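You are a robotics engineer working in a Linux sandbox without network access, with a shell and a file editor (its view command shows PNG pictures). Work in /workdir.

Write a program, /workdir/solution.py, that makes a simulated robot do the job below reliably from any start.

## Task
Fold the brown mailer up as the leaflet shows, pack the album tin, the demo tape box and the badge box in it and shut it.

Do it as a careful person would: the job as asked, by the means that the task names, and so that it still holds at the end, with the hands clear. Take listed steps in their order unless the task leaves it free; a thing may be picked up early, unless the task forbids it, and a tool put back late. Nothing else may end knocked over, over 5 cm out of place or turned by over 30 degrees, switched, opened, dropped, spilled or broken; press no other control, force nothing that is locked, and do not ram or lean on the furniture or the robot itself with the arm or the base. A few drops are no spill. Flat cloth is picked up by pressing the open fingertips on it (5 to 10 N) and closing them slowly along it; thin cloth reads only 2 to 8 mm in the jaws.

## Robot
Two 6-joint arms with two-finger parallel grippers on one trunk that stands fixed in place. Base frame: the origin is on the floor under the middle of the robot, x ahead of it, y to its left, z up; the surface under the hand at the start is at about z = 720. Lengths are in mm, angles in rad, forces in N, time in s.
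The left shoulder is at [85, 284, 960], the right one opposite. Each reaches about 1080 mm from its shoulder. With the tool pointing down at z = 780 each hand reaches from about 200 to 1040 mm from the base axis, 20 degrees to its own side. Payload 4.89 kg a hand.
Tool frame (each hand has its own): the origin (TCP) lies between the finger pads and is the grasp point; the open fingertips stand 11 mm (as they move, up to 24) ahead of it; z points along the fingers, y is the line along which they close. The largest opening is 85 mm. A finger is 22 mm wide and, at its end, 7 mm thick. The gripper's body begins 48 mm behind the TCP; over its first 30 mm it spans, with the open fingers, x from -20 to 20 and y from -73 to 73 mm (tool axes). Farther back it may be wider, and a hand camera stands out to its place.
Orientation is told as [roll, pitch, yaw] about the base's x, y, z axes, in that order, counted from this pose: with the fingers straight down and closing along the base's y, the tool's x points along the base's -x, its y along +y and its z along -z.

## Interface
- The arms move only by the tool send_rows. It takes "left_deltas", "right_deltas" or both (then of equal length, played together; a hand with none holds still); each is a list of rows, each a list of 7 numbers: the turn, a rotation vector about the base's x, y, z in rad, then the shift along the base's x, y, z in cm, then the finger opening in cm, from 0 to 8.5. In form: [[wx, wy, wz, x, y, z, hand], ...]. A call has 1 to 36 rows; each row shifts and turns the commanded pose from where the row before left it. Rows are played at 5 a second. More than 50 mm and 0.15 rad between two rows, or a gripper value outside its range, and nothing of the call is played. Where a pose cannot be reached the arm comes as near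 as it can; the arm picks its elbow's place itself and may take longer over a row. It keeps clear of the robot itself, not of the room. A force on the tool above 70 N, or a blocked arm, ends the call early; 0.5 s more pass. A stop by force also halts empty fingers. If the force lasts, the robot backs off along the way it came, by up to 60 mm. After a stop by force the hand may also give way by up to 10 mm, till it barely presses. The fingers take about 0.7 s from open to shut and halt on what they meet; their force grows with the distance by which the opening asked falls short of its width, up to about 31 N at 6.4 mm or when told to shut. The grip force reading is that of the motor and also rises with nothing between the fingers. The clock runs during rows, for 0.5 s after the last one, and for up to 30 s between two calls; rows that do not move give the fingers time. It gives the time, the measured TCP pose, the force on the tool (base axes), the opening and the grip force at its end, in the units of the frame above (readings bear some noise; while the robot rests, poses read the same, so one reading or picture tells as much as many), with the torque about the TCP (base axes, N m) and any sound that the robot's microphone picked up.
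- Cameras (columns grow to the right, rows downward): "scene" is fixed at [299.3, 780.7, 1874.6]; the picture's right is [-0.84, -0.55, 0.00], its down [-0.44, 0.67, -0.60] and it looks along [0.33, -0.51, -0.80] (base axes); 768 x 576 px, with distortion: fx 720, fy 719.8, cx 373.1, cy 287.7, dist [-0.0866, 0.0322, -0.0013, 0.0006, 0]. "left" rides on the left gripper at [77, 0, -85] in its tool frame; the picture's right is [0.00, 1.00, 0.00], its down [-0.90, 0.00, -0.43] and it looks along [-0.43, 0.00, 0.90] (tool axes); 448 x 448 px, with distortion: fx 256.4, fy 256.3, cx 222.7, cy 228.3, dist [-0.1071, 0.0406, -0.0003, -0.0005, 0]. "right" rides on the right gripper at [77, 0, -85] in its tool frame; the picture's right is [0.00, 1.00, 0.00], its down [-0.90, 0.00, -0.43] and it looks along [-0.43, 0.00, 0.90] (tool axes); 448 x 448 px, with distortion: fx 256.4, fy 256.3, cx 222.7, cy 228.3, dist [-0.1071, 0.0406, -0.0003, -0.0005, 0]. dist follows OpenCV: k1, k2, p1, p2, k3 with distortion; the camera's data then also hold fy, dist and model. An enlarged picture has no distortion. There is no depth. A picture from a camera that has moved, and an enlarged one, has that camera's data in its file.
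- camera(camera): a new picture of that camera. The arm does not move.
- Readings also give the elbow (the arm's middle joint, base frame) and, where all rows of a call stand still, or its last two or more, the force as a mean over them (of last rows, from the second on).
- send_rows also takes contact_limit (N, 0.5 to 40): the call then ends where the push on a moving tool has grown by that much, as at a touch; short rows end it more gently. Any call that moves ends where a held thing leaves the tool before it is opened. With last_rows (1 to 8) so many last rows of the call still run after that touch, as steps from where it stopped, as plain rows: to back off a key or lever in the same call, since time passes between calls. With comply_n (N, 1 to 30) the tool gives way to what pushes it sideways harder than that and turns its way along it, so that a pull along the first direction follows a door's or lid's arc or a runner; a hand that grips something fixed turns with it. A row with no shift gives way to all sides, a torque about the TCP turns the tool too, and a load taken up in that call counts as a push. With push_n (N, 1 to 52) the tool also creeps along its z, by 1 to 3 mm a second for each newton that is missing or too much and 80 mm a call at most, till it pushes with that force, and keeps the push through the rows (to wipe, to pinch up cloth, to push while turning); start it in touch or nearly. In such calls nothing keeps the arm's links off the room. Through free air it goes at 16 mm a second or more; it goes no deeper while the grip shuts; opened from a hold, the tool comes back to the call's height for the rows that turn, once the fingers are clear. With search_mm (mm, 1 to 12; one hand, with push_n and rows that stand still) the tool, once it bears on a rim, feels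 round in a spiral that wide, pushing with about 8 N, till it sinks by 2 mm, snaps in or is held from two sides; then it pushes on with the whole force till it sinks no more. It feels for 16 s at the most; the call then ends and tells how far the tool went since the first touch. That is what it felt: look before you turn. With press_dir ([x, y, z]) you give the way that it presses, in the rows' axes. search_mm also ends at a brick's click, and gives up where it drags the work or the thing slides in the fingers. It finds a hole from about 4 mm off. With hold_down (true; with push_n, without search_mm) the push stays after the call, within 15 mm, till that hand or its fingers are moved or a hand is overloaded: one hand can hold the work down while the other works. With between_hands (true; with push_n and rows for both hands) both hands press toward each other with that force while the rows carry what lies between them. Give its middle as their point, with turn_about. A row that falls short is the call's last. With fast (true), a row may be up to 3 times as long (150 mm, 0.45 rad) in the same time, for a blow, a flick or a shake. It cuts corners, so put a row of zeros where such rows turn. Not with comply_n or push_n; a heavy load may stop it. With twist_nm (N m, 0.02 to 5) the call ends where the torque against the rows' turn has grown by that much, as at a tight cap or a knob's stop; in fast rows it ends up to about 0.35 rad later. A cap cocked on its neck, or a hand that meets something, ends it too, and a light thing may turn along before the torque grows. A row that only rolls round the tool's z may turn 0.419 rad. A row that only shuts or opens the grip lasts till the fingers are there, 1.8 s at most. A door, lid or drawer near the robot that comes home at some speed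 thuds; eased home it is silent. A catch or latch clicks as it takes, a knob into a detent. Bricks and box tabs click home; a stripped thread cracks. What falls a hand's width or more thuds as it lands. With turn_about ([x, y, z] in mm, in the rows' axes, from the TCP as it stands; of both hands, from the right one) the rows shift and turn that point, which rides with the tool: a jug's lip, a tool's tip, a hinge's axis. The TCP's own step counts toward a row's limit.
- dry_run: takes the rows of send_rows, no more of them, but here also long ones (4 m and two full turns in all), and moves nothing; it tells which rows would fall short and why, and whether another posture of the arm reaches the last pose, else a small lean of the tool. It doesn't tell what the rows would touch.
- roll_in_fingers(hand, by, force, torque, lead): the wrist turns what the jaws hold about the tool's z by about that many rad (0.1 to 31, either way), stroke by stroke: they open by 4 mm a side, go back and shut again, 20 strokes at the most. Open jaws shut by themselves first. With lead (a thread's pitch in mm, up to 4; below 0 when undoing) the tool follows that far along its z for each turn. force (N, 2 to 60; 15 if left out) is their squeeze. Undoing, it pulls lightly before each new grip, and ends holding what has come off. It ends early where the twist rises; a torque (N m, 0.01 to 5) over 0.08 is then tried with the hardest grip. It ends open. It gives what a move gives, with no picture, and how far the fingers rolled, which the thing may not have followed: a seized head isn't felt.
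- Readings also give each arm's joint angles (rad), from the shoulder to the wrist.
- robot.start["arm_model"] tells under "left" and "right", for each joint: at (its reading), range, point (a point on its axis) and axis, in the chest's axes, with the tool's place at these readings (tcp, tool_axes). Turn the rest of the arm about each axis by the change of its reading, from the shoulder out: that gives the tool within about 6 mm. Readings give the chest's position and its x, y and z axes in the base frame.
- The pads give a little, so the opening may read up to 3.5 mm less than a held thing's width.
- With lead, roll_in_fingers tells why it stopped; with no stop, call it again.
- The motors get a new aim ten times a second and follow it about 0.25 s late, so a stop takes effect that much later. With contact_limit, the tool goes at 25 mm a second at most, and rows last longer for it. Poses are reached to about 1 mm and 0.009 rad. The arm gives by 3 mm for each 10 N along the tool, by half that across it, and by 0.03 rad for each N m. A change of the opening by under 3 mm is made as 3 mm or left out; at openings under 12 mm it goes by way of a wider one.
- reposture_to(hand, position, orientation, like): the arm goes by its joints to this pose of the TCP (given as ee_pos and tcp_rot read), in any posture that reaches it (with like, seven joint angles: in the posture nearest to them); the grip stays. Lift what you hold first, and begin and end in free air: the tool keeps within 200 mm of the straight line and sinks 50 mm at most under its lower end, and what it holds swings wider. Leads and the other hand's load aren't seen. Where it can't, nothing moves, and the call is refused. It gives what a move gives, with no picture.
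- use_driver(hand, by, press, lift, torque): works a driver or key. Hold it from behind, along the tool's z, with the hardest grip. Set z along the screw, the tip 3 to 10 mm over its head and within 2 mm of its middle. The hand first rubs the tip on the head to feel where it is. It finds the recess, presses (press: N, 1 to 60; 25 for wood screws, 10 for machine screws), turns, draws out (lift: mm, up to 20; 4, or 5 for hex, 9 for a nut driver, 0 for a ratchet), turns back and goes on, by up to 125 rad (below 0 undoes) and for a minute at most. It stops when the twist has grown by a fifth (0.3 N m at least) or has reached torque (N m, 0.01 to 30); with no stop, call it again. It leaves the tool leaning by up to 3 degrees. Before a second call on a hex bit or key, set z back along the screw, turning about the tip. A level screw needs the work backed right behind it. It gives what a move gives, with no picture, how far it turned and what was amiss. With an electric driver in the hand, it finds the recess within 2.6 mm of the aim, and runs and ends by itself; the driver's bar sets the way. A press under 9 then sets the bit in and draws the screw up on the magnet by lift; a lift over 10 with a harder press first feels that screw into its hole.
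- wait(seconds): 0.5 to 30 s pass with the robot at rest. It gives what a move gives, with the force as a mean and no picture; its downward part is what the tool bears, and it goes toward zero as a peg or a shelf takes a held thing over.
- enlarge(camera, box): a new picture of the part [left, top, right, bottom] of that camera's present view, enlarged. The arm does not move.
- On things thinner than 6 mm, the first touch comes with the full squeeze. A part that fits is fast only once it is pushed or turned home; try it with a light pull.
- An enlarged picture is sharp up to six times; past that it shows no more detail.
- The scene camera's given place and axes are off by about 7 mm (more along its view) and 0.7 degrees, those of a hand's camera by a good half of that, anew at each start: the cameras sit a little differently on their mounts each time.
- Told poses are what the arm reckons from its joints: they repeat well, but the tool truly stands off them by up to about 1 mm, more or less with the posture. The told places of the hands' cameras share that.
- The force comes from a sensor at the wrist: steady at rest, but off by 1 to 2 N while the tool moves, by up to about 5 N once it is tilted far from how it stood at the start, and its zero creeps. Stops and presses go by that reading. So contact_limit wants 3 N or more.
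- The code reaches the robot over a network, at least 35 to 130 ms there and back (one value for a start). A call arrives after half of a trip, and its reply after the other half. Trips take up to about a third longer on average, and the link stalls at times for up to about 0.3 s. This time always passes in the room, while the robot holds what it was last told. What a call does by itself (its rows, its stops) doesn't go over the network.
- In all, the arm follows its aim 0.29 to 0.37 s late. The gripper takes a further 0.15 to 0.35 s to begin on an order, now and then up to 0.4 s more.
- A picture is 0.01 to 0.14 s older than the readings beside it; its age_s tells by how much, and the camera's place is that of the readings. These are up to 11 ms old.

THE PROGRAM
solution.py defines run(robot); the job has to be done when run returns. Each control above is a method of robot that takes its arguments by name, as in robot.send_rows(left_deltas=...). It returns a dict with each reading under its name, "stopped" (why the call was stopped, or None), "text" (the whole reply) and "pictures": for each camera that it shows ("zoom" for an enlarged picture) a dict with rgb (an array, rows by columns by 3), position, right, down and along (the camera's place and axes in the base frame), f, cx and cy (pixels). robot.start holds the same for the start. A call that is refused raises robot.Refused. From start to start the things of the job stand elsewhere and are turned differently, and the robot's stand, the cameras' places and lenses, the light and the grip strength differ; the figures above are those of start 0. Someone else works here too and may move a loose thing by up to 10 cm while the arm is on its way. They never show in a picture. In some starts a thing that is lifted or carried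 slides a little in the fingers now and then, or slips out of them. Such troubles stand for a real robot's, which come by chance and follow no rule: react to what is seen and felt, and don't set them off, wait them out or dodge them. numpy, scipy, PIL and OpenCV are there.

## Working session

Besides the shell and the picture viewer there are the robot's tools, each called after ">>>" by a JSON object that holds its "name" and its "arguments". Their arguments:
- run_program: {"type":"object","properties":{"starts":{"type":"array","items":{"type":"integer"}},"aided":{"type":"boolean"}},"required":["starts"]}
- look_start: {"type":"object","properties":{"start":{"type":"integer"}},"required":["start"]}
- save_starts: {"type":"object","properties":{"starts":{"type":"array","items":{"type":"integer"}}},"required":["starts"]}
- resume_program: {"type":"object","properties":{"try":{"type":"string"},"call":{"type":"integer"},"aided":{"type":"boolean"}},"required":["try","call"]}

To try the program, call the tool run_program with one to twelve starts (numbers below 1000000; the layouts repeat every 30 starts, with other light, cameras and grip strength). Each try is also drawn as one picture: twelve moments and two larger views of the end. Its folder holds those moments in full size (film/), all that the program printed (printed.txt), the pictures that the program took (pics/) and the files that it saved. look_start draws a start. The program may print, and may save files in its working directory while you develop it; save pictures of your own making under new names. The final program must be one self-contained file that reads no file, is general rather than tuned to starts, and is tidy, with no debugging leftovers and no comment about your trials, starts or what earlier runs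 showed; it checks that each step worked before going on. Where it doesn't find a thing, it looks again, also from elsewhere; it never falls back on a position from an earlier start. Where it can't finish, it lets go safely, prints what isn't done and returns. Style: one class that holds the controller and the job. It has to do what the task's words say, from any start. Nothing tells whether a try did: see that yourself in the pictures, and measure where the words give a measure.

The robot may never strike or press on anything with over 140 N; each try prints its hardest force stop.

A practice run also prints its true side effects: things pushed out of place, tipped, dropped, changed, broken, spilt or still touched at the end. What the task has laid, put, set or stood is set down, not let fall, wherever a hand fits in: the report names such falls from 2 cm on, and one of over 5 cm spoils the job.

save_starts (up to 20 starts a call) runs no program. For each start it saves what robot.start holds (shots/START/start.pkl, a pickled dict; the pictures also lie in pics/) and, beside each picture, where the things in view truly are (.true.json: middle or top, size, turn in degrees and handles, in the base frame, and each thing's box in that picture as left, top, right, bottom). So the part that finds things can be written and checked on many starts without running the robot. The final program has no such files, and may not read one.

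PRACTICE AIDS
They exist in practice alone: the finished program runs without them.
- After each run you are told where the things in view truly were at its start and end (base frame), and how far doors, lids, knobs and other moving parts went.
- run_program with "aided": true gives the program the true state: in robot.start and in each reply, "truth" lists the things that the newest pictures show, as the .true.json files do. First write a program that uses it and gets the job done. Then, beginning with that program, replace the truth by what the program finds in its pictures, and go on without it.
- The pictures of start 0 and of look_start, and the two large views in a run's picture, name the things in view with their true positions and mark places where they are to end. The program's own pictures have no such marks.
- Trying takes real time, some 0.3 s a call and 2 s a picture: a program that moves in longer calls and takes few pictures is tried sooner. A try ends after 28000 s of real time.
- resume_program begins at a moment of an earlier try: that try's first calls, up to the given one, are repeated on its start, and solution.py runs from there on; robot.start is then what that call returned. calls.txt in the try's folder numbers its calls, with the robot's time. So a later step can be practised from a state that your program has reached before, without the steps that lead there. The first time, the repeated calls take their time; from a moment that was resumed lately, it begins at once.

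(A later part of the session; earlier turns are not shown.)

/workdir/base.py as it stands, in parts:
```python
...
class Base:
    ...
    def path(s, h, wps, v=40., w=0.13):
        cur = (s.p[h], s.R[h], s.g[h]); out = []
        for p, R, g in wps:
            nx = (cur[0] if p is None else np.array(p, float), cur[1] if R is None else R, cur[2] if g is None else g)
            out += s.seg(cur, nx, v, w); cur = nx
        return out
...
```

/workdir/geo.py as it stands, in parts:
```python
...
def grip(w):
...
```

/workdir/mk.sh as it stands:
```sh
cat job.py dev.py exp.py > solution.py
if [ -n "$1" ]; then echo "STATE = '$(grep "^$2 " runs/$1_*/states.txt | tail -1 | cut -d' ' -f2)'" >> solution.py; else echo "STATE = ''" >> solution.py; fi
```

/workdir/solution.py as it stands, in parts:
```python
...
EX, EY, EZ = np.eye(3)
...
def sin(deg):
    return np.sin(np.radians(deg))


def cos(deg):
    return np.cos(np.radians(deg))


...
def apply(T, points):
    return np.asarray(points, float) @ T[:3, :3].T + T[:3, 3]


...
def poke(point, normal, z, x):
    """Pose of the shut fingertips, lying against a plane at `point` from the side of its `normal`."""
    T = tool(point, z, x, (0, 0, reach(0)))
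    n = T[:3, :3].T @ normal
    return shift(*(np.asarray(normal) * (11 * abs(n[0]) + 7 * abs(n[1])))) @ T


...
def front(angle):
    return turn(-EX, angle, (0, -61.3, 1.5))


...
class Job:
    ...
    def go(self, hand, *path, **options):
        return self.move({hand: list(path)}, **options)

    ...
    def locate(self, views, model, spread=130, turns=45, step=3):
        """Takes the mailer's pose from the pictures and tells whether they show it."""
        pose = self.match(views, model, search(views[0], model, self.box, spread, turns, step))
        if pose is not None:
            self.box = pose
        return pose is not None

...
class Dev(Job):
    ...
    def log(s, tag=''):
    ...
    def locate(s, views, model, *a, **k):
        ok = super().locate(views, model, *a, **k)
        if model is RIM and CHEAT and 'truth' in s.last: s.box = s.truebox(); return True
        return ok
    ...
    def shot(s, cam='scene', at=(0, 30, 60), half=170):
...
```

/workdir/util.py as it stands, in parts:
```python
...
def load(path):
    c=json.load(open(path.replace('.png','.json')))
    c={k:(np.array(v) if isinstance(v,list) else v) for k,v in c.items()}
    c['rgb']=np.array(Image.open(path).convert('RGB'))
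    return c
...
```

```bash
cd /workdir; sed -n 335,665p job.py
```

```text
        way = [between(*plain, k) @ turn(EZ, np.interp(k, (0, 1), rolls)) for k in (0.25, 0.5, 0.75)]
        self.go(hand, *[(T, opening) for T in (ends[0], *way, ends[1], goal)])

    def rest(self, hand, opening=None, height=0):
        """Takes the hand to its waiting place beside the mailer."""
        self.travel(hand, self.box @ tool((SIDE[hand] * 235, -50, 170), -EZ, -EY), opening, height)

    def pinch(self, hand, thickness):
        """Shuts the fingers and tells whether they hold something that thick."""
        self.go(hand, (None, 0))
        self.log(f"pinch {hand} {self.last[hand + '_width']} {self.last[hand + '_finger_force']}")
        return self.holds(hand, thickness)

    def holds(self, hand, thickness):
        return max(1.0, thickness - 4) < self.last[hand + "_width"] < thickness + 4

    def let_go(self, hand, opening=30, away=60):
        self.go(hand, (None, opening))
        self.go(hand, (self.pose[hand] @ shift(z=-away), None))

    def carry(self, box):
        """The holding hand's waypoint that puts the mailer at `box`."""
        return box @ self.hold, None

    def withdraw(self):
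        """Puts down what an upright hand carries, opens both hands and takes them clear."""
        for hand in HANDS:
            try:
                self.pose[hand] = self.measured(hand)
                if self.grip[hand] == 0 and self.last[hand + "_width"] > 30:
                    self.go(hand, (shift(z=TABLE - self.pose[hand][2, 3]) @ self.pose[hand], None), contact_limit=4)
                self.let_go(hand, min(85, self.last[hand + "_width"] + 16), 90)
            except (RuntimeError, self.robot.Refused) as trouble:
                print(f"The {hand} hand may not be clear: {trouble}.")

    @staticmethod
    def need(worked, complaint):
        if not worked:
            raise RuntimeError(complaint)

    # Looking

    def look(self, hand):
        """A picture from the hand's camera, with the open fingers blanked out."""
        self.note(self.robot.wait(seconds=0.5))
        view = dict(self.robot.camera(camera=hand)["pictures"][hand], hand=hand)
        view["rgb"] = cv2.fillPoly(np.float32(view["rgb"]) + 8, [FINGERS], (np.nan,) * 3)
        view["told axes"] = np.array([view["right"], view["down"], view["along"]])
        return mounted(view, self.mount[hand])

    def look_from(self, hand, pose, height=0):
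        self.travel(hand, pose, 85, height)
        return self.look(hand)

    def match(self, views, model, pose, calibrate=False):
        """Fits the model's edges to the pictures, if asked with the cameras' mounts. None where they do not agree."""
        mount = np.r_[self.mount["left"], self.mount["right"]]
        doubt = np.tile(np.repeat((0.3, 2.5), 3), 2)

        def corrected(view, mounts):
            return mounted(view, mounts.reshape(2, 6)[HANDS.index(view["hand"])])

        def gaps(x):
            T = pose @ shift(*x[:2]) @ turn(EZ, x[2])
            return [((within(T, land(corrected(view, x[3:] if calibrate else mount), rays, points[:, 0, 2])) - points[:, 0])
                     * points[:, 1]).sum(1) for view, (points, rays, _) in zip(views, traces)]

        for width in (14, 8, 4, 3) if calibrate else (6, 4, 3) if mount.any() else (14, 8):
            traces = [trace(corrected(view, mount), model, pose, width) for view in views]
            x = least_squares(lambda x: np.r_[np.concatenate(gaps(x)), x[:3] / 50, x[3:] / doubt[:len(x) - 3]],
                              np.r_[0, 0, 0, mount][:15 if calibrate else 3], loss="soft_l1", f_scale=width / 6).x
            agreeing = [int(np.sum(np.abs(gap) < width / 2)) for gap in gaps(x)]
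            pose = pose @ shift(*x[:2]) @ turn(EZ, x[2])
            mount = x[3:] if calibrate else mount
        self.seen_pose(pose, f"{agreeing}/{[t[2] for t in traces]}" + (f" {mount.round(1)}" if calibrate else ""))
        if sum(agreeing) < 50 or any(count < 0.45 * seen for count, (_, _, seen) in zip(agreeing, traces)):
            return None
        self.mount = dict(zip(HANDS, mount.reshape(2, 6)))
        return pose

    def locate(self, views, model, spread=130, turns=45, step=3):
        """Takes the mailer's pose from the pictures and tells whether they show it."""
        pose = self.match(views, model, search(views[0], model, self.box, spread, turns, step))
        if pose is not None:
            self.box = pose
        return pose is not None

    def note_things(self, view):
        for name in ITEMS:
            pose = spot(view, name)
            if pose is not None:
                self.items[name] = pose
        for pose, sides in patches(view, "ball", 35):
            if 25 < sides[0] < 75:
                self.ball = pose[:3, 3]

    def find_blank(self):
        for target in (apply(self.box, (0, 60, 0)), (700, 50), (700, 350), (750, -150)):
            if self.locate([self.look_from("left", viewpoint("left", target, 0, 400), 200)], BLANK, 220, 180, 4):
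                return
        raise RuntimeError("the mailer is not to be seen")

    def calibrate(self):
        """Looks at the flat blank from several sides, which tells its pose and how the cameras sit on the hands."""
        for _ in range(3):
            middle = apply(self.box, (0, 50, 0))
            views = [self.look_from("left", viewpoint("left", middle, *way), 200) for way in ((-100, 300), (0, 400), (90, 330))]
            self.travel("left", tool((560, 480, TABLE + 250), -EZ, -EX))
            views += [self.look_from("right", viewpoint("right", middle, *way), 180) for way in ((10, 270), (105, 330))]
            self.travel("right", viewpoint("right", (760, -120), 0, 400))
            pose = self.match(views, BLANK, self.box, calibrate=True)
            if pose is not None:
                self.box = pose
                return
            self.find_blank()
        raise RuntimeError("the pictures of the blank do not agree")

    def survey(self, names):
        """Looks over the right part of the table till these items have been seen."""
        targets = [self.items.pop(name)[:3, 3] for name in names if name in self.items]
        for target, heading in product((*targets, (760, -120), (930, -50), (720, -300), (800, 100)), (0, 50)):
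            self.note_things(self.look_from("right", viewpoint("right", target, heading, 400), 290))
            if all(name in self.items for name in names):
                return True
        return False

    def find_box(self):
        """Finds the folded box by its rim, from above with the left hand. Gives the picture."""
        for x, y, height in ((0, 45, 290), (0, 30, 340), (-70, 45, 340), (70, 45, 340)):
            view = self.look_from("left", self.box @ tool((x, y, height), -EZ, -EY), 290)
            if self.locate([view], RIM, step=2):
                return view
        raise RuntimeError("the box is not to be seen")

    # Laying the blank at the table's edge

    def lay_out(self):
        self.travel("right", viewpoint("right", (700, -250), 0, 400), 85, 250)
        self.find_blank()
        self.calibrate()
        self.survey(ITEMS)
        self.feel_edge()
        for _ in range(8):
            self.find_blank()
            goal = self.choose_place()
            if not near(self.box, goal, 12, 3):
                self.slide_blank(goal)
            elif self.hold_base():
                return
            self.travel("right", viewpoint("right", (700, -150), 0, 300), 85, 120)
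        raise RuntimeError("the blank does not come to the table's edge")

    def feel_edge(self):
        def tip(x, height):
            return tool((x, -200, TABLE + height), -EZ, -EX, (11, 0, reach(0))), 0

        self.travel("right", *tip(385, 80))
        self.go("right", tip(385, -10))
        self.need(self.go("right", tip(680, -10), step=20, contact_limit=5), "the table's edge is not to be felt")
        self.edge = self.pose["right"][0, 3] + 11
        self.log(f"edge {self.edge:.0f}")
        self.go("right", tip(self.edge - 45, -10), tip(self.edge - 45, 150))

    def item_gap(self, points):
        """How near the points come to any item that lies on the table."""
        return min([box_gap(within(pose, points), (0, 0, 0), (*np.divide(ITEMS[name], 2), ITEM_HEIGHT)).min()
                    for name, pose in self.items.items()], default=100)

    def choose_place(self):
        """A pose with the front wall over the table's edge that the blank reaches without pushing an item."""
        def cost(goal):
            gap = min(self.item_gap(apply(T, BLANK[::3, 0])) for T in self.slide_path(goal)[1:])
            return abs(goal[1, 3] - 255) + 5 * max(0, 12 - gap) - 30 * near(self.box, goal, 12, 3)

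        x = np.clip(665, self.edge + 64, self.edge + 88)
        return min((on_table(x, y, -90) for y in range(235, 316, 10)), key=cost)

    def slide_path(self, goal):
        """The blank's way to `goal`. In a long turn it gets to its place early, where both arms reach it best."""
        lead = max(1, np.degrees(abs(delta(self.box, goal)[2])) / 18)
        return [rigid(between(self.box, goal, part)[:3, :3], between(self.box, goal, min(1, part * lead))[:3, 3])
                for part in np.linspace(0, 1, int(8 + 2 * lead))]

    def slide_blank(self, goal):
        """Cages the flat blank by two opposite inner corners and slides it toward `goal`, as far as the arms can."""
        way = self.slide_path(goal)
        best = (-np.inf,)
        for corner in product((-1, 1), (1, -1), (0,)):
            spots = {h: -SIDE[h] * np.multiply(corner, (154, 73, 0)) for h in HANDS}
            count = 0
            for T in way:
                at = {h: apply(T, spots[h]) for h in HANDS}
                if at["left"][1] < at["right"][1] - 70 or any(np.hypot(*(at[h] - ARM_FOOT[h])[:2]) > 890 for h in HANDS):
                    break
                count += 1
            room = self.item_gap(apply(self.box, [spot + 12 * np.sign(spot) for spot in spots.values()]))
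            if count > 1 and count - 30 * (room < 16) > best[0]:
                best = (count - 30 * (room < 16), way[:count], spots)
        self.need(len(best) > 1, "the blank lies out of reach")
        _, way, spots = best
        halfway = way[len(way) // 2]
        facing = {h: min(-EY, EY, key=lambda x: abs(posture(h, halfway @ tool(spots[h], -EZ, x))[1])) for h in HANDS}

        def tip(hand, T, gap, height):
            return T @ tool(spots[hand] + np.sign(spots[hand]) * gap + height * EZ, -EZ, facing[hand], (0, 0, reach(0))), 0

        views = [self.look_from(h, tip(h, way[0], 9, 90)[0], 120) for h in HANDS]
        if not self.locate(views, BLANK) or not near(self.box, way[0], 5, 1.5):
            return
        self.move({h: [tip(h, way[0], 9, 90)] * 3 + [tip(h, way[0], 9, 8)] for h in HANDS})
        self.move({h: [tip(h, way[0], 9, 0.4), tip(h, way[0], 9, 0.4), tip(h, way[0], 2.5, 0.4)] for h in HANDS}, step=8)
        self.log("caged")
        self.move({h: [tip(h, T, 2.5, 0.4) for T in way[1:]] for h in HANDS}, step=12, spin=0.07)
        self.box = way[-1]
        self.log("slid")
        self.move({h: [tip(h, self.box, 6, 0.4), tip(h, self.box, 6, 90)] for h in HANDS})

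    def hold_base(self):
        """Presses the base down with the left hand and tells whether the blank still lies as it was seen."""
        planned = self.box
        hold = planned @ poke((20, 30, 3), EZ, (0, -sin(28), -cos(28)), -EY)
        self.travel("left", shift(z=60) @ hold, 0)
        self.go("left", (shift(z=3) @ hold, 0))
        self.go("left", *[(None, None)] * 5, push_n=20, press_dir=[0, 0, -1], hold_down=True)
        self.pose["left"] = self.measured("left")
        self.log("pressed")
        view = self.look_from("right", planned @ tool((130, -150, 160), -EZ, -EY), 150)
        if self.locate([view], BLANK) and near(self.box, planned, 6, 2):
            return True
        self.lift("left", 130)
        return False

    # The walls

    def fold_walls(self):
        for _ in range(2):
            self.fold_front()
            self.hold = front(84) @ tool((50, -116, 1.5), (-sin(25), cos(25), 0), EX)
            self.go("right", (self.box @ self.hold @ shift(z=-55), 40), self.carry(self.box))
            if self.pinch("right", 3):
                return self.fold_back()
            self.let_go("right")
        raise RuntimeError("the front wall does not stand")

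    def fold_front(self):
        """Scoops up the overhanging front wall and bends it far over, so that it springs back upright."""
        def stick(angle, radius=58):
            T = front(angle)
            return self.box @ poke(apply(T, (32, -61.3 - radius, 0)), -T[:3, 2], (0, sin(40), -cos(40)), -EY)

        ready = shift(*(-35 * self.box[:3, 1])) @ stick(-5, 68)
        self.go("right", (shift(z=90) @ ready, 0), (ready, 0))
        self.go("right", (stick(-2, 68), 0), step=12)
        self.go("right", *[(stick(a, np.interp(a, (0, 70), (68, 57))), 0) for a in range(8, 129, 12)])
        self.go("right", *[(stick(a), 0) for a in (140, 150, 158, 166, 174, 179, 183, 183)])
        self.log("front")
        self.go("right", *[(stick(a), 0) for a in range(165, 64, -20)], (shift(z=70) @ stick(55), 0))
        self.log("rest")

    def fold_back(self):
        """Bends the back wall far over by the lid's wing, then holds it upright by the lid's corner."""
        def rolled(deg):
            return self.box @ turn(EY, deg, (147, 0, 0))

        def wing(wall, lean, roll=0, at=(-124, 208), skew=0):
            return rolled(roll) @ lid(wall, lean) @ tool((*at, 1.5), (cos(skew), -sin(skew), 0), EY), None

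        self.lift("left", 130)
        ready = wing(0, 0, 22)[0] @ shift(z=-60)
        self.go("left", (self.box @ tool((-170, 120, 200), (1, 0, -1), (1, 0, 1)), 70), (shift(z=30) @ ready, 70))
        self.go("right", self.carry(rolled(22)), spin=0.08)
        self.log("rolled")
        self.go("left", (ready, 70), wing(0, 0, 22))
        self.need(self.pinch("left", 3), "the lid's wing is not in the fingers")
        way = [(a, np.interp(a, (0, 80, 140), (0, 80, 98)), np.interp(a, (10, 80), (22, 0))) for a in range(10, 141, 10)]
        self.move({"left": [wing(*w) for w in way], "right": [self.carry(rolled(w[2])) for w in way]})
        self.log("back")
        self.go("left", wing(125, 92), wing(110, 86), wing(92, 82))
        self.go("left", (None, 18))
        self.go("left", wing(92, 82, 0, (-112, 240), 8), wing(92, 82, 0, (-80, 250), 12))
        self.need(self.pinch("left", 3), "the lid is not in the fingers")
        self.go("left", (shift(z=-8) @ self.pose["left"], None), step=2, contact_limit=4)
        self.hold = np.linalg.inv(self.box) @ self.pose["left"]
        self.let_go("right")
        self.log("level")

    def fold_sides(self):
        self.go("right", (self.box @ tool((200, -20, 130), (-cos(40), 0, -sin(40)), -EY), 0))
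        self.fold_ears("right")
        self.push_front("right")
        self.fold_side("right", 147)
        self.hold = self.astride("right", 45)
        self.need(self.pinch("right", 9), "the right wall is not in the fingers")
        self.let_go("left")
        self.go("left", (self.box @ tool((-230, 60, 130), (cos(40), 0, -sin(40)), -EY), 0))
        self.fold_ears("left")
        self.fold_side("left", 95)
        self.lift("left", 85)
        self.rest("left", 85)
        x = max(self.box[0, 3], self.edge + 85)
        place = on_table(x, min(self.box[1, 3], ARM_FOOT["right"][1] + np.sqrt(890 ** 2 - (x - ARM_FOOT["right"][0]) ** 2)), -90)
        self.go("right", self.carry(shift(z=1) @ place), self.carry(place), step=10)
        self.box = place
        self.let_go("right", 20, 85)

    def fold_ears(self, hand):
        s = SIDE[hand]

        def stick(angle, off=(0, 0, 0)):
            T = ear(wall, s, angle)
            radius, height = np.interp(angle, (0, 60), (48, 42)), np.interp(angle, (-60, 70), (25, 17))
            skew = np.interp(angle, (-60, 90), (-20, 20))
            z = (-s * cos(40) * cos(skew), row * cos(40) * sin(skew), -sin(40))
            point = apply(T, (s * (90 + radius), row * (61.3 + height), 0))
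            return self.box @ shift(*off) @ poke(point, -T[:3, 2], z, -EY), 0

        for wall, row in ((back(90), 1), (front(83), -1)):
            self.go(hand, stick(-60, (s * 70, row * 25, 25)), stick(-60, (0, row * 12, 0)),
                    *[stick(a) for a in (-50, -25, 0, 20, 40, 60, 80, 100, 120, 135, 150, 160, 170, 170)])
            self.log("ear")
            self.go(hand, *[stick(a) for a in (145, 120, 95, 70)], stick(70, (s * 70, 0, 25)))
            self.log("ear rest")

    def push_front(self, hand):
        """Sets the front wall upright again, which bending its ear has pulled out."""
        def stick(angle, off=(0, 0, 0)):
            T = front(angle)
            z = (-0.5 * SIDE[hand], 0.5, -0.7)
            return self.box @ shift(*off) @ poke(apply(T, (SIDE[hand] * 60, -120, 0)), -T[:3, 2], z, -EY), 0

        clear = stick(60, (SIDE[hand] * 70, 0, 30))
```

```bash
cd /workdir; cat mock.py; cat geo.py; ls runs | tail -8
```

```text
"""offline check of solution.py: IK, joint limits, arm gap, table clearance"""
import sys,pickle,json,glob,numpy as np,importlib.util
import geo
from scipy.spatial.transform import Rotation as Rot
JOB=[]; ANG={}
BOX=dict(F=89,B=88,lid=-11,lfe=90,rfe=90,lbe=90,rbe=90,Lo=90,Ro=90,Lt=83,Rt=83,Li=96,Ri=96)
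STAGE={'packing':BOX,'flap rest':dict(tk=55,lid=-14),'lowered':dict(lid=90,tk=90)}
class Mock:
    class Refused(Exception): pass
    def __init__(s,n):
        s.start=pickle.load(open(f'shots/{n}/start.pkl','rb')); t=json.load(open(f'shots/{n}/pics/000_scene.true.json'))
        s.start['truth']=list({k['name']:k for f in glob.glob(f'shots/{n}/pics/*.true.json') for k in (lambda t:t if isinstance(t,list) else t['things'])(json.load(open(f)))}.values())
        s.r={k:v for k,v in s.start.items() if k!='truth'}; s.t=0; s.n=0
        s.T={h:geo.H(Rot.from_euler('xyz',s.r[h+'_tcp_rot']).as_matrix()@geo.R0,s.r[h+'_ee_pos']) for h in('left','right')}
        s.q={h:np.array(s.r[h+'_joint angles'])[[0,1,3,4,5,6]] for h in s.T}; s.w={h:85 for h in s.T}; s.stat={}; s.hit={}
    def send_rows(s,left_deltas=None,right_deltas=None,**kw):
        D={h:d for h,d in(('left',left_deltas),('right',right_deltas)) if d}; s.n+=1
        st=s.stat
        def lo(k,v): st[k]=min(st.get(k,1e9),v)
        for i in range(len(next(iter(D.values())))):
            for h,d in D.items():
                r=np.array(d[i]); assert np.linalg.norm(r[:3])<=.15 and np.linalg.norm(r[3:6])<=5 and -1e-9<=r[6]<=8.5+1e-9,r
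                T=s.T[h]; T[:3,:3]=Rot.from_rotvec(r[:3]).as_matrix()@T[:3,:3]; T[:3,3]+=r[3:6]*10; s.w[h]=r[6]*10
                q,e=geo.ik(h,T[:3,3],T[:3,:3],s.q[h]); H=h[0].upper()
                lo(H+'err',-e); lo(H+'dq',-np.abs(q-s.q[h]).max()*100); s.q[h]=q
                lo(H+'j7',np.degrees(3.05-abs(q[5]))); lo(H+'sing',np.degrees(np.arcsin(abs(np.sin(q[4]))))); lo(H+'elb',np.degrees(abs(q[2])))
                C=np.vstack([geo.corners(T@a,b) for a,b in geo.grip(s.w[h]).values()]); C=C[C[:,0]>520]
                if len(C): lo(H+'z',C[:,2].min()-720)
                if ANG and JOB and np.linalg.norm(T[:3,3]-JOB[0].box[:3,3])<420:
                    Tb=np.linalg.inv(JOB[0].box)@T
                    for k,v in geo.clear(Tb[:3,3],Tb[:3,:3],s.w[h],ANG,lim=5).items():
                        if k!='table': d_=s.hit.setdefault(H+':'+k,{}); d_[v[1].strip('+-')]=min(v[0],d_.get(v[1].strip('+-'),9))
                lo(H+'armz',min([p[2]-r_ for a,b,r_ in geo.caps(h,q) for p in np.linspace(a,b,8) if p[0]+r_>505]+[1e9])-720)
            lo('arm',geo.armgap(s.q['left'],s.q['right']))
            if np.linalg.norm(s.T['left'][:3,3]-s.T['right'][:3,3])<350:
                lo('grip',geo.gripgap(*[(s.T[h][:3,3],s.T[h][:3,:3],s.w[h]) for h in s.T]))
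            s.t+=.2
        s.t+=.6; return dict(s.reply(),stopped='touch' if kw.get('contact_limit')==5 else None,heard='click')
    def reply(s):
        for h,T in s.T.items():
            s.r[h+'_ee_pos']=list(T[:3,3]); s.r[h+'_tcp_rot']=list(Rot.from_matrix(T[:3,:3]@geo.R0).as_euler('xyz')); s.r[h+'_width']=s.w[h] or 3
        s.r.update(t=s.t,stopped=None,text=''); return dict(s.r)
    def wait(s,**k): return s.reply()
    def camera(s,**k): return s.reply()
    def enlarge(s,**k): return s.reply()
LIM=dict(err=-2,dq=-45,j7=10,sing=15,elb=15,z=-13,armz=20,arm=20,grip=15)
sp=importlib.util.spec_from_file_location('sol','solution.py'); m=importlib.util.module_from_spec(sp); sp.loader.exec_module(m)
R=Mock(int(sys.argv[1]) if len(sys.argv)>1 else 0)
def log(j,tag=''):
    o=' '.join(f'{k}={v:.0f}' for k,v in R.stat.items() if v<LIM[k.lstrip('LR')])+' '+' '.join(k+'('+','.join(f'{a}{b:.0f}' for a,b in v.items())+')' for k,v in R.hit.items()); R.stat={}; R.hit={}
    if o.strip() or 'a' in sys.argv[2]: print(f'{tag[:12]:12s} t{R.t:.0f}',o)
    JOB[:]=[j]
    if 'c' in sys.argv[2]:
        ANG.update(STAGE.get(tag,{}))
        if tag.split()[0] in('forward','bent'): w=eval(tag.split(' ',1)[1]); ANG.update(lid=w[0]-89,tk=w[1])
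        if tag=='wing': ANG['lw' if 'rw' in ANG else 'rw']=90
if m.STATE:
    st=pickle.loads(bytes.fromhex(m.STATE))
    for h in R.T:
        T0=R.T[h].copy()
        for k in np.linspace(0,1,20): P=m.between(T0,st['pose'][h],k); R.q[h],e=geo.ik(h,P[:3,3],P[:3,:3],R.q[h])
        R.T[h]=st['pose'][h].copy()
    R.reply()
m.Dev.log=log; m.Dev.shot=lambda *a,**k:None
D=m.Dev; EDGE=float(sys.argv[3]) if len(sys.argv)>3 else [k for k in R.start['truth'] if k['name']=='red-dot key'][0]['centre'][0]-136
def locate(j,*a,**k):
    if not hasattr(j,'found'): j.found=1; j.box=j.truebox()@m.turn(m.EZ,float(sys.argv[4]) if len(sys.argv)>4 else 0)
    log(j,'locate'); return True
D.locate=locate; D.look=lambda j,h:j; D.match=lambda j,v,mo,p,**k:p; D.holds=lambda *a:True
def things(j,v):
    for n in m.ITEMS:
        if n not in getattr(j,'gone',()): j.items.setdefault(n,m.on_table(*j.truth[n]['centre'][:2],j.truth[n]['yaw']))
D.note_things=things; m.spot=lambda j,n,level=None:j.items[n] if level is None else j.box
fe=D.feel_edge
def feel(j): fe(j); j.edge=EDGE
D.feel_edge=feel
cg=D.choose_grasp
def choose(j,n,f):
    g=cg(j,n,f); T=j.items[n]@g[0]
    if 'v' in sys.argv[2]: print('   grasp',n,m.within(j.box,T[:3,3]).round(),'w',g[1],'tilt',round(np.degrees(np.arccos(min(1,-T[2,2])))),np.round(m.posture('right',T)))
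    return g
D.choose_grasp=choose
pa=D.pack_all
if 's' in sys.argv[2]: D.fold_walls=lambda j:j.need(0,'enough')
D.pack_all=lambda j:(log(j,'packing'),pa(j))
m.run(R); print('box',JOB[0].box[:2,3].round(),'t',round(R.t))
import numpy as np, cv2, pickle
from scipy.spatial.transform import Rotation as Rot
from base import rot, frame, unit, R0
AM = pickle.load(open('shots/0/start.pkl','rb'))['arm_model']
def H(R=np.eye(3), p=(0,0,0)):
    T=np.eye(4); T[:3,:3]=R; T[:3,3]=p; return T
def hinge(p, ax, deg):
    R=rot(ax,deg); p=np.array(p,float); return H(R,p-R@p)
EAR=[(90,2.5),(142,2.5),(147,7),(147,53),(122,66.5),(90,69)]
WING=[(82.2,2),(92,3),(103,6.5),(113,13),(123,22),(135,35),(145.8,52),(145.8,90),(82.2,114)]
def panels(a):
    """a: dict of crease angles -> {name:(T,poly)} in the mailer frame"""
    g=lambda k:a.get(k,0); I=np.eye(4); o={}
    rect=lambda x0,x1,y0,y1:[(x0,y0),(x1,y0),(x1,y1),(x0,y1)]
    o['base']=(I,rect(-93.2,93.2,-61.3,61.3))
    F=hinge([0,-61.3,1.5],[-1,0,0],g('F')); B=hinge([0,61.3,1.5],[1,0,0],g('B'))
    o['F']=(F,rect(-90,90,-132.7,-61.3)); o['B']=(B,rect(-90,90,61.3,133.6))
    L=B@hinge([0,133.6,1.5],[1,0,0],g('lid')); o['lid']=(L,rect(-82.2,82.2,133.6,254))
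    o['tk']=(L@hinge([0,254,1.5],[1,0,0],g('tk')),[(-77,254),(77,254),(77,300),(71,315),(56,321),(-56,321),(-71,315),(-77,300)])
    for s,n in ((-1,'l'),(1,'r')):
        ax=[0,-s,0]; N=n.upper()
        o[n+'fe']=(F@hinge([90*s,0,1.5],ax,g(n+'fe')),[(s*x,-61.3-y) for x,y in EAR])
        o[n+'be']=(B@hinge([90*s,0,1.5],ax,g(n+'be')),[(s*x,61.3+y) for x,y in EAR])
        o[n+'w']=(L@hinge([82.2*s,0,1.5],ax,g(n+'w')),[(s*x,133.6+y) for x,y in WING])
        O=hinge([93.2*s,0,1.5],ax,g(N+'o')); o[N+'o']=(O,rect(93.2*s,166.4*s,-62,62))
        T=O@hinge([166.4*s,0,1.5],ax,g(N+'t')); o[N+'t']=(T,rect(166.4*s,172.7*s,-58,58))
        o[N+'i']=(T@hinge([172.7*s,0,1.5],ax,g(N+'i')),[(172.7*s,-58),(245*s,-55.5),(245*s,55.5),(172.7*s,58)])
    return o
_c={}
def cloud(n,poly):
    if n not in _c:
        P=np.array(poly,np.float32); lo,hi=P.min(0),P.max(0)
        pts=[(x,y) for x in np.arange(lo[0],hi[0],5) for y in np.arange(lo[1],hi[1],5) if cv2.pointPolygonTest(P,(float(x),float(y)),False)>=0]
        for p,q in zip(P,np.roll(P,-1,0)):
            pts+=list(np.linspace(p,q,int(np.linalg.norm(q-p)/2)+2))
        _c[n]=np.c_[np.array(pts),np.full(len(pts),1.5),np.ones(len(pts))]
    return _c[n]
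def tip(w): return 24.2-(57-np.sqrt(57**2-(w/2-5.5)**2))
def bx(x0,x1,y0,y1,z0,z1): return (H(p=[(x0+x1)/2,(y0+y1)/2,(z0+z1)/2]),np.abs([(x1-x0)/2,(y1-y0)/2,(z1-z0)/2]))
def link(a,b,r,hx):
    d=np.array([0,b[0]-a[0],b[1]-a[1]]); return (H(frame(d,np.cross(d,[1,0,0])),[0,(a[0]+b[0])/2,(a[1]+b[1])/2]),np.array([hx,r,np.linalg.norm(d)/2+r*.7]))
def grip(w):
    t=tip(w); h=w/2; o={}
    for s,n in ((1,'+'),(-1,'-')):
        o['pad'+n]=bx(-11,11,s*h,s*(h+7),t-37.5,t); o['back'+n]=bx(-8,8,s*(h+7),s*(h+11),t-37,t-6)
        o['knu'+n]=bx(-14,14,s*(h+2),s*(h+27),t-50,t-37.5)
        e=(s*np.interp(w,[0,40,85],[53,58,60]),np.interp(w,[0,40,85],[-62,-73,-85]))
        o['cpl'+n]=link((s*(h+22),t-45),e,7,14); o['inn'+n]=link((s*(h+9),t-43),(s*12.7,-78),6.5,19.5)
    o['palm']=bx(-20,20,-28,28,-80,-45)
    for k in range(3): o[f'body{k}']=(H(rot([0,0,1],30*k),[0,0,-140]),np.array([27.5,27.5,62]))
    o['body']=bx(-38,38,-15,15,-200,-80); o['bodyy']=bx(-15,15,-38,38,-200,-80)
    o['blk']=bx(-50,-30,-12,12,-122,-70); o['cam']=bx(60,98,-15,15,-112,-78); o['stalk']=bx(30,70,-6,6,-125,-100)
    return o
def boxdist(T,hs,P):
    q=np.abs((P[:,:3]-T[:3,3])@T[:3,:3])-hs
    return (np.linalg.norm(np.maximum(q,0),axis=1)+np.minimum(q.max(1),0)).min()
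CORN=np.array([[x,y,z] for x in(-1,1) for y in(-1,1) for z in(-1,1)])
def corners(T,hs): return (CORN*hs)@T[:3,:3].T+T[:3,3]
def clear(p,R,w,ang,Tm=np.eye(4),lim=8):
    """clearance of the gripper (pose in the table frame) to each panel"""
    G={k:(H(R,p)@T,hs) for k,(T,hs) in grip(w).items()}; out={}
    for n,(T,poly) in panels(ang).items():
        P=cloud(n,poly)@(Tm@T).T
        d,k=min((boxdist(Tb,hs,P)-1.5,k) for k,(Tb,hs) in G.items())
        if d<lim: out[n]=(round(float(d),1),k)
    d,k=min((corners(*v)[:,2].min(),k) for k,v in G.items())
    if d<lim: out['table']=(round(float(d),1),k)
    return out
def gripgap(a,b):
    Ga=[(H(a[1],a[0])@T,hs) for T,hs in grip(a[2]).values()]
    g=np.array([[x,y,z] for x in(-1,0,1) for y in(-1,0,1) for z in(-1,-.5,0,.5,1)])
    P=np.vstack([(g*hs)@(H(b[1],b[0])@T)[:3,:3].T+(H(b[1],b[0])@T)[:3,3] for T,hs in grip(b[2]).values()])
    return min(boxdist(T,hs,P) for T,hs in Ga)
def fk(h,q):
    m=AM[h]; T=np.eye(4); pts=[]; ax=[]
    for i in (0,1,3,4,5,6):
        p=np.array(m['point'][i])+[0,0,960]; a=np.array(m['axis'][i])
        pts.append((T@np.r_[p,1])[:3]); ax.append(T[:3,:3]@a)
        T=T@hinge(p,a,np.degrees(q[len(pts)-1]-m['at'][i]))
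    return T@H(np.array(m['tool_axes']).T,np.array(m['tcp'])+[0,0,960]),np.array(pts),np.array(ax)
def q0(h): return np.array([AM[h]['at'][i] for i in (0,1,3,4,5,6)])
def ik(h,p,R,q=None):
    q=q0(h) if q is None else q.copy(); rg=np.array([AM[h]['range'][i] for i in (0,1,3,4,5,6)])
    for it in range(60):
        T,pts,ax=fk(h,q); e=np.r_[(p-T[:3,3])/300,Rot.from_matrix(R@T[:3,:3].T).as_rotvec()]
        if np.linalg.norm(e)<1e-3: break
        J=np.r_[np.cross(ax,T[:3,3]-pts).T/300,ax.T]
        d=np.linalg.solve(J.T@J+1e-3*np.eye(6),J.T@e); q=np.clip(q+d*min(1,.4/np.abs(d).max()),rg[:,0],rg[:,1])
    return q,np.linalg.norm(e)*300
def caps(h,q):
    T,pts,ax=fk(h,q); z=T[:3,2]; w2=T[:3,3]-242*z; n=ax[1]*(1 if h=='left' else -1)
    return [(pts[2],pts[3],45),(pts[3]+n*30,pts[4],48),(pts[4]-unit(w2-pts[4])*45,w2+unit(w2-pts[4])*0,46),(w2-z*50,T[:3,3]-120*z,44)]
def armgap(ql,qr):
    o=1e9; t=np.linspace(0,1,12)[:,None]
    for a,b,r in caps('left',ql):
        for c,d,s in caps('right',qr):
            o=min(o,np.linalg.norm((a+(b-a)*t)[:,None]-(c+(d-c)*t)[None],axis=2).min()-r-s)
    return o
def draw(ang,hands,Tm=np.eye(4),view=(-60,25),size=420,scale=0.85,at=(0,20,80)):
    az,el=np.radians(view); d=np.array([np.cos(az)*np.cos(el),np.sin(az)*np.cos(el),np.sin(el)])
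    r=unit(np.cross([0,0,1],d)); u=np.cross(d,r); V=np.array([r,-u,d])
    img=np.full((size,size,3),255,np.uint8); zb=np.full((size,size),-1e9); Y,X=np.mgrid[:size,:size]
    def face(P,col):
        q=(P-at)@V.T*scale; q[:,:2]+=size/2; n=np.cross(q[1]-q[0],q[2]-q[0])
        if np.linalg.norm(n)<1e-6: return
        n=unit(n); m=np.zeros((size,size),np.uint8); I=np.round(q[:,:2]).astype(np.int32); cv2.fillPoly(m,[I],1); cv2.polylines(m,[I],True,2)
        ys,xs=np.nonzero(m)
        z=np.clip(q[0,2]-(n[0]*(xs-q[0,0])+n[1]*(ys-q[0,1]))/(n[2] if abs(n[2])>1e-3 else 1e-3),q[:,2].min(),q[:,2].max())
        k=z>zb[ys,xs]; ys,xs=ys[k],xs[k]; zb[ys,xs]=z[k]
        img[ys,xs]=(np.array(col)*(.55+.45*abs(n[2]))*np.where(m[ys,xs]==2,.5,1)[:,None]).astype(np.uint8)
    for n,(T,poly) in panels(ang).items():
        face((np.c_[np.array(poly),np.full(len(poly),1.5),np.ones(len(poly))]@(Tm@T).T)[:,:3],(235,185,110))
    for (p,R,w),col in zip(hands,((120,160,255),(130,230,130))):
        for T,hs in grip(w).values():
            C=corners(H(R,p)@T,hs)
            for f in ((0,1,3,2),(4,5,7,6),(0,1,5,4),(2,3,7,6),(0,2,6,4),(1,3,7,5)): face(C[list(f)],col)
    return img
032_start0
033_start0
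034_start0
035_start0
036_start0
037_start2
037_start4
037_start5
```

```bash
cd /workdir; for k in 2 4 5; do echo == $k; cat runs/037_start$k/log.txt | sed -E 's/ (album|demo |badge)\[[^ ]*//g' | cut -c1-220; done; ls runs/037_start2 runs/037_start2/*/ | head -80
```

```text
== 2
   see #4 [722. 120.] [341]/[433] err[-3.0,-3.4] 0.6
   see #21 [718. 122.] [274, 306, 254, 237, 309]/[338, 450, 343, 292, 364] [ 0.1 -0.5  0.7 -1.1 -4.9  4.5  0.4 -0.1  0.6  3.4  1.7 -1.2] err[-0.3,0.3] -0.2
   STOP stopped in row 11 (right hand): the force on the tool changed by as much as was asked; the commanded pose now lies on the row's line, as far along as 
#27 edge 598 t62 Lerr2 M[-0,0,1],-77,0
   see #31 [718. 121.] [310]/[452] err[-0.7,0.2] -0.2
   see #37 [717. 123.] [80, 93]/[143, 145] err[1.0,0.7] 0.4
#39 caged t87 LF[-2,1,2] Lerr2 M[1,1,1],-77,0
#40 slid t91 LF[1,0,3] Lerr2 RF[3,1,5] Rerr3 M[57,21,2],-86,0
   see #45 [685. 197.] [274]/[425] err[-0.4,-1.2] -0.3
   see #51 [684. 198.] [75, 89]/[143, 146] err[1.3,0.3] 0.4
#53 caged t116 LF[-1,1,3] Lerr3 M[1,1,2],-86,0
#54 slid t119 LF[2,-0,3] Lerr2 RF[3,1,4] Rerr3 M[21,7,2],-89,0
   see #59 [671. 233.] [284]/[437] err[-1.1,-0.0] -1.2
#62 pressed t138 LF[1,-3,19] Rerr2 M[-1,-0,1],-89,0
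   see #65 [566. 112.] [76]/[269] err[-119.1,108.2] -0.5
   see #70 [671. 233.] [298]/[445] err[-1.1,0.0] -0.2
#73 pressed t161 LF[1,-5,20] Rerr2 M[-1,0,1],-89,0
   see #76 [668. 236.] [109]/[159] err[1.6,2.5] -0.5
   | right hand out of reach, approached as far as the arm can: row 3 (row 3: the arm would meet the other arm; short by 20.0 mm and 0.122 rad)
#80 front t175 LF[1,-4,20] Rerr140 M[2,3,1],-89,0
#81 rest t177 LF[1,-4,19] Rerr139 M[2,3,1],-89,0
#83 pinch right 0.0 25.6 t182 LF[1,-4,20] Rerr139 M[2,4,1],-89,0
   | right hand out of reach, approached as far as the arm can: row 11 (row 11: the arm would meet the other arm; short by 5.0 mm and 0.07 rad)
#89 front t195 LF[2,-1,19] Rerr228 M[2,4,1],-89,0
#90 rest t198 LF[1,-1,19] Rerr227 M[2,4,1],-89,0
#92 pinch right 0.0 26.0 t203 LF[2,-1,19] Rerr227 M[2,4,1],-89,0
== 4
   see #4 [764. 160.] [345]/[413] err[1.0,-0.1] -0.3
   see #21 [765. 161.] [211, 323, 285, 250, 259]/[309, 416, 417, 291, 362] [-0.   0.1 -0.3  2.1  1.1  6.1  0.6  0.  -0.2  1.6 -5.   9.9] err[-0.2,-1.1] 0.2
   STOP stopped in row 8 (right hand): the force on the tool changed by as much as was asked; the commanded pose now lies on the row's line, as far along as t
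#27 edge 548 t59 M[-0,-1,1],-5,0
   see #31 [766. 161.] [331]/[421] err[-0.5,-1.2] 0.2
   see #37 [766. 161.] [91, 80]/[144, 136] err[-0.5,-0.7] -0.0
#39 caged t84 M[-0,-1,1],-5,0
#40 slid t89 LF[-2,2,6] Lerr3 M[50,3,2],-34,0
   see #45 [679. 229.] [252]/[391] err[1.3,-1.7] -0.3
   see #51 [678. 228.] [76, 85]/[143, 136] err[1.3,-0.3] 0.3
#53 caged t115 M[1,1,2],-34,0
#54 slid t121 LF[-0,-3,5] Lerr3 RF[2,3,6] Rerr3 M[15,10,2],-75,0
   see #59 [646. 240.] [292]/[452] err[0.4,-0.1] -0.6
   see #65 [645. 241.] [69, 85]/[143, 135] err[0.8,0.5] 0.0
#67 caged t146 M[1,1,2],-75,0
#68 slid t149 M[0,2,2],-88,0
   see #73 [638. 256.] [321]/[452] err[0.9,0.4] -0.5
#76 pressed t167 LF[-1,-6,20] M[1,0,1],-88,0
   see #79 [635. 255.] [113]/[145] err[0.0,3.2] -0.8
   STOP stopped in row 4 (left hand): the force on the tool passed its limit at 70 N (the readings are from after the stop); the commanded pose is now the mea
== 5
   see #4 [654. 265.] [350]/[354] err[7.7,-1.1] -0.7
   see #21 [655. 258.] [254, 324, 260, 270, 272]/[343, 452, 349, 354, 346] [ 0.3  0.6 -0.7 -4.3 -0.6  0.8  0.3  0.4  0.   3.  -2.8 -3.6] err[0.7,-0.2] 0.2
   STOP stopped in row 8 (right hand): the force on the tool changed by as much as was asked; the commanded pose now lies on the row's line, as far along as t
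#27 edge 548 t62 M[1,-0,1],-76,0
   see #31 [655. 257.] [339]/[452] err[0.4,-0.5] 0.2
   see #37 [654. 257.] [116, 114]/[147, 142] err[0.6,0.4] -0.1
#39 caged t86 M[1,0,1],-76,0
#40 slid t88 RF[2,2,5] Rerr3 M[22,10,2],-83,0
   see #45 [645. 282.] [339]/[451] err[-0.0,-0.3] 0.9
   see #51 [645. 282.] [127, 100]/[147, 142] err[0.2,0.3] 0.5
#53 caged t113 M[0,0,2],-83,0
#54 slid t115 RF[2,2,4] Rerr3 M[7,4,2],-88,0
   see #59 [639. 297.] [339]/[450] err[0.1,-0.4] 0.6
#62 pressed t134 LF[-2,-5,19] Rerr2 M[0,-0,1],-88,0
   see #65 [638. 295.] [125]/[155] err[-1.6,0.6] 0.2
   | right hand out of reach, approached as far as the arm can: row 2 (row 2: the arm would meet the other arm; short by 15.0 mm and 0.087 rad)
#69 front t148 LF[-1,-4,19] Rerr156 M[-2,1,1],-88,0
#70 rest t151 LF[-2,-5,19] Rerr156 M[-2,1,1],-88,0
#72 pinch right 0.0 19.2 t156 LF[-1,-4,19] Rerr155 M[-2,1,1],-88,0
   | right hand out of reach, approached as far as the arm can: row 10 (row 10: the arm would meet the other arm; short by 5.0 mm and 0.07 rad)
#78 front t169 LF[-1,-4,19] Rerr246 M[-2,1,1],-88,0
#79 rest t171 LF[-1,-4,19] Rerr246 M[-2,1,1],-88,0
#81 pinch right 0.0 20.8 t176 LF[-2,-3,19] Rerr246 M[-2,1,1],-88,0
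runs/037_start2:
calls.txt
film
film.png
log.txt
pics
printed.txt
solution.py
states.txt
view_004.pkl
view_007.pkl
view_010.pkl
view_013.pkl
view_017.pkl
view_020.pkl
view_024.pkl
view_031.pkl
view_034.pkl
view_037.pkl
view_045.pkl
view_048.pkl
view_051.pkl
view_059.pkl
view_065.pkl
view_070.pkl
view_076.pkl

runs/037_start2/film/:
00_0s.png
01_14s.png
02_33s.png
03_46s.png
04_68s.png
05_81s.png
06_98s.png
07_114s.png
08_144s.png
09_168s.png
10_201s.png
11_213s.png

runs/037_start2/pics/:
000_left.json
000_left.png
000_right.json
000_right.png
000_scene.json
000_scene.png
005_left.json
005_left.png
009_left.json
009_left.png
013_left.json
013_left.png
017_left.json
017_left.png
022_right.json
022_right.png
026_right.json
026_right.png
031_right.json
031_right.png
041_left.json
041_left.png
045_left.json
045_left.png
049_right.json
049_right.png
060_left.json
060_left.png
064_left.json
064_left.png
067_right.json
067_right.png
077_left.json
077_left.png
084_right.json
084_right.png
090_left.json
090_left.png
```

```bash
cd /workdir; cat runs/037_start4/calls.txt | tail -22 | cut -c1-400; echo; cat runs/037_start4/printed.txt | cut -c1-600; cat runs/037_start5/calls.txt | sed -n 68,90p | cut -c1-300
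```

```text
66 144.8 s send_rows
67 146.3 s send_rows
68 148.8 s send_rows
69 150.1 s send_rows
70 152.8 s send_rows
71 155.7 s send_rows
72 156.7 s wait
73 156.8 s camera
74 164.2 s send_rows
75 165.3 s send_rows
76 167.0 s send_rows
77 170.6 s send_rows
78 171.7 s wait
79 171.7 s camera
80 175.6 s send_rows
81 176.9 s send_rows
82 179.8 s send_rows
83 181.1 s send_rows
84 182.4 s send_rows
85 183.5 s send_rows
86 184.8 s send_rows
87 186.8 s send_rows

Stopped: stopped in row 4 (left hand): the force on the tool passed its limit at 70 N (the readings are from after the stop); the commanded pose is now the measured one. Not done: the front and back walls, the side walls, packing, the lid's flap and wings, shutting the lid.
68 145.6 s send_rows
69 147.9 s send_rows
70 151.1 s send_rows
71 154.6 s send_rows
72 156.3 s send_rows
73 157.8 s send_rows
74 158.9 s send_rows
75 162.4 s send_rows
76 163.8 s send_rows
77 166.7 s send_rows
78 169.0 s send_rows
79 171.3 s send_rows
80 174.8 s send_rows
81 176.3 s send_rows
82 177.9 s send_rows
83 179.0 s send_rows
84 184.7 s send_rows
85 185.8 s send_rows
86 188.0 s send_rows
87 189.1 s send_rows
```

View /workdir/runs/037_start4/film.png

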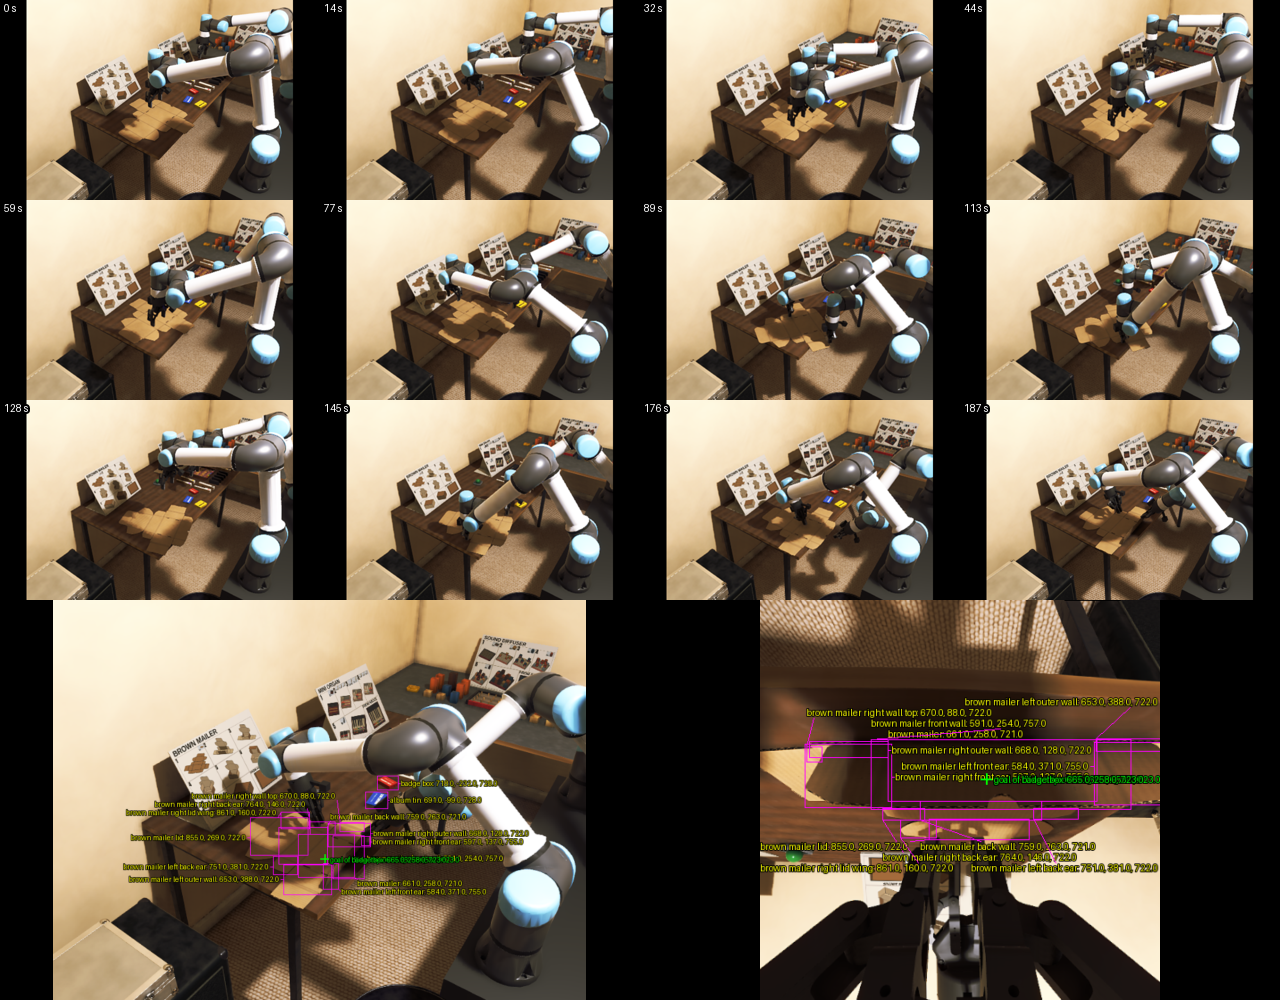

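```bash
cd /workdir; cat > /tmp/st.py <<'E'
import sys; sys.path.insert(0,'/workdir')
import pickle, numpy as np, job as m, cv2
st=pickle.loads(bytes.fromhex([l.split()[1] for l in open('runs/037_start4/states.txt') if l.startswith('76 ')][-1]))
j=m.Job.__new__(m.Job); j.__dict__.update(st); j.seen_pose=lambda *a:print(a)
v=pickle.load(open('runs/037_start4/view_079.pkl','rb')); v['rgb']=cv2.fillPoly(np.float32(v['rgb'])+8,[m.FINGERS],(np.nan,)*3)
j.locate([v],m.BLANK); print(repr(j.box.tolist()))
open('/tmp/box.txt','w').write(repr(j.box.tolist()))
E
python3 /tmp/st.py
cp exp.py exp_full.py
cat > exp.py <<E

def run(robot):
    j = Dev(robot); j.box = np.array($(cat /tmp/box.txt))
    def stick(angle, radius=58):
        T = front(angle)
        return j.box @ poke(apply(T, (32, -61.3 - radius, 0)), -T[:3, 2], (0, sin(40), -cos(40)), -EY)
    j.pose['right'] = stick(128, 57); j.grip['right'] = 0
    j.log('start'); print(robot.start['text'][:1500])
    try: j.go("right", *[(stick(a), 0) for a in (140, 150, 158, 166, 174, 179, 183, 183)])
    except RuntimeError as e: pass
    j.log('end'); print(j.last['text'][:1500])
    j.shot(half=120)
E
sh mk.sh 037_start4 76 2>&1; sed -i '$d' solution.py; echo "STATE = '$(grep "^76 " runs/037_start4/states.txt | tail -1 | cut -d' ' -f2)'" >> solution.py; tail -c 200 solution.py
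```

```text
(array([[ 4.82625229e-02,  9.98834685e-01,  0.00000000e+00,
         6.34799713e+02],
       [-9.98834685e-01,  4.82625229e-02,  0.00000000e+00,
         2.54891180e+02],
       [ 0.00000000e+00,  0.00000000e+00,  1.00000000e+00,
         7.20000000e+02],
       [ 0.00000000e+00,  0.00000000e+00,  0.00000000e+00,
         1.00000000e+00]]), '[113]/[145]')
[[0.048262522869278096, 0.998834685464162, 0.0, 634.7997129165209], [-0.9988346854641615, 0.04826252286927791, 0.0, 254.8911796535672], [0.0, 0.0, 0.999999999999999, 720.0], [0.0, 0.0, 0.0, 1.0]]
grep: runs/037_start4_*/states.txt: No such file or directory
62616c6c946a080100006a0b0100004b0085946a0d01000087945294284b014b0385946a1501000089431800000000b47a8f40000000a0f72a66c00000000000808640947494628c06636c69636b73944b008c016e944b4c8c0470696373944b11752e'
```

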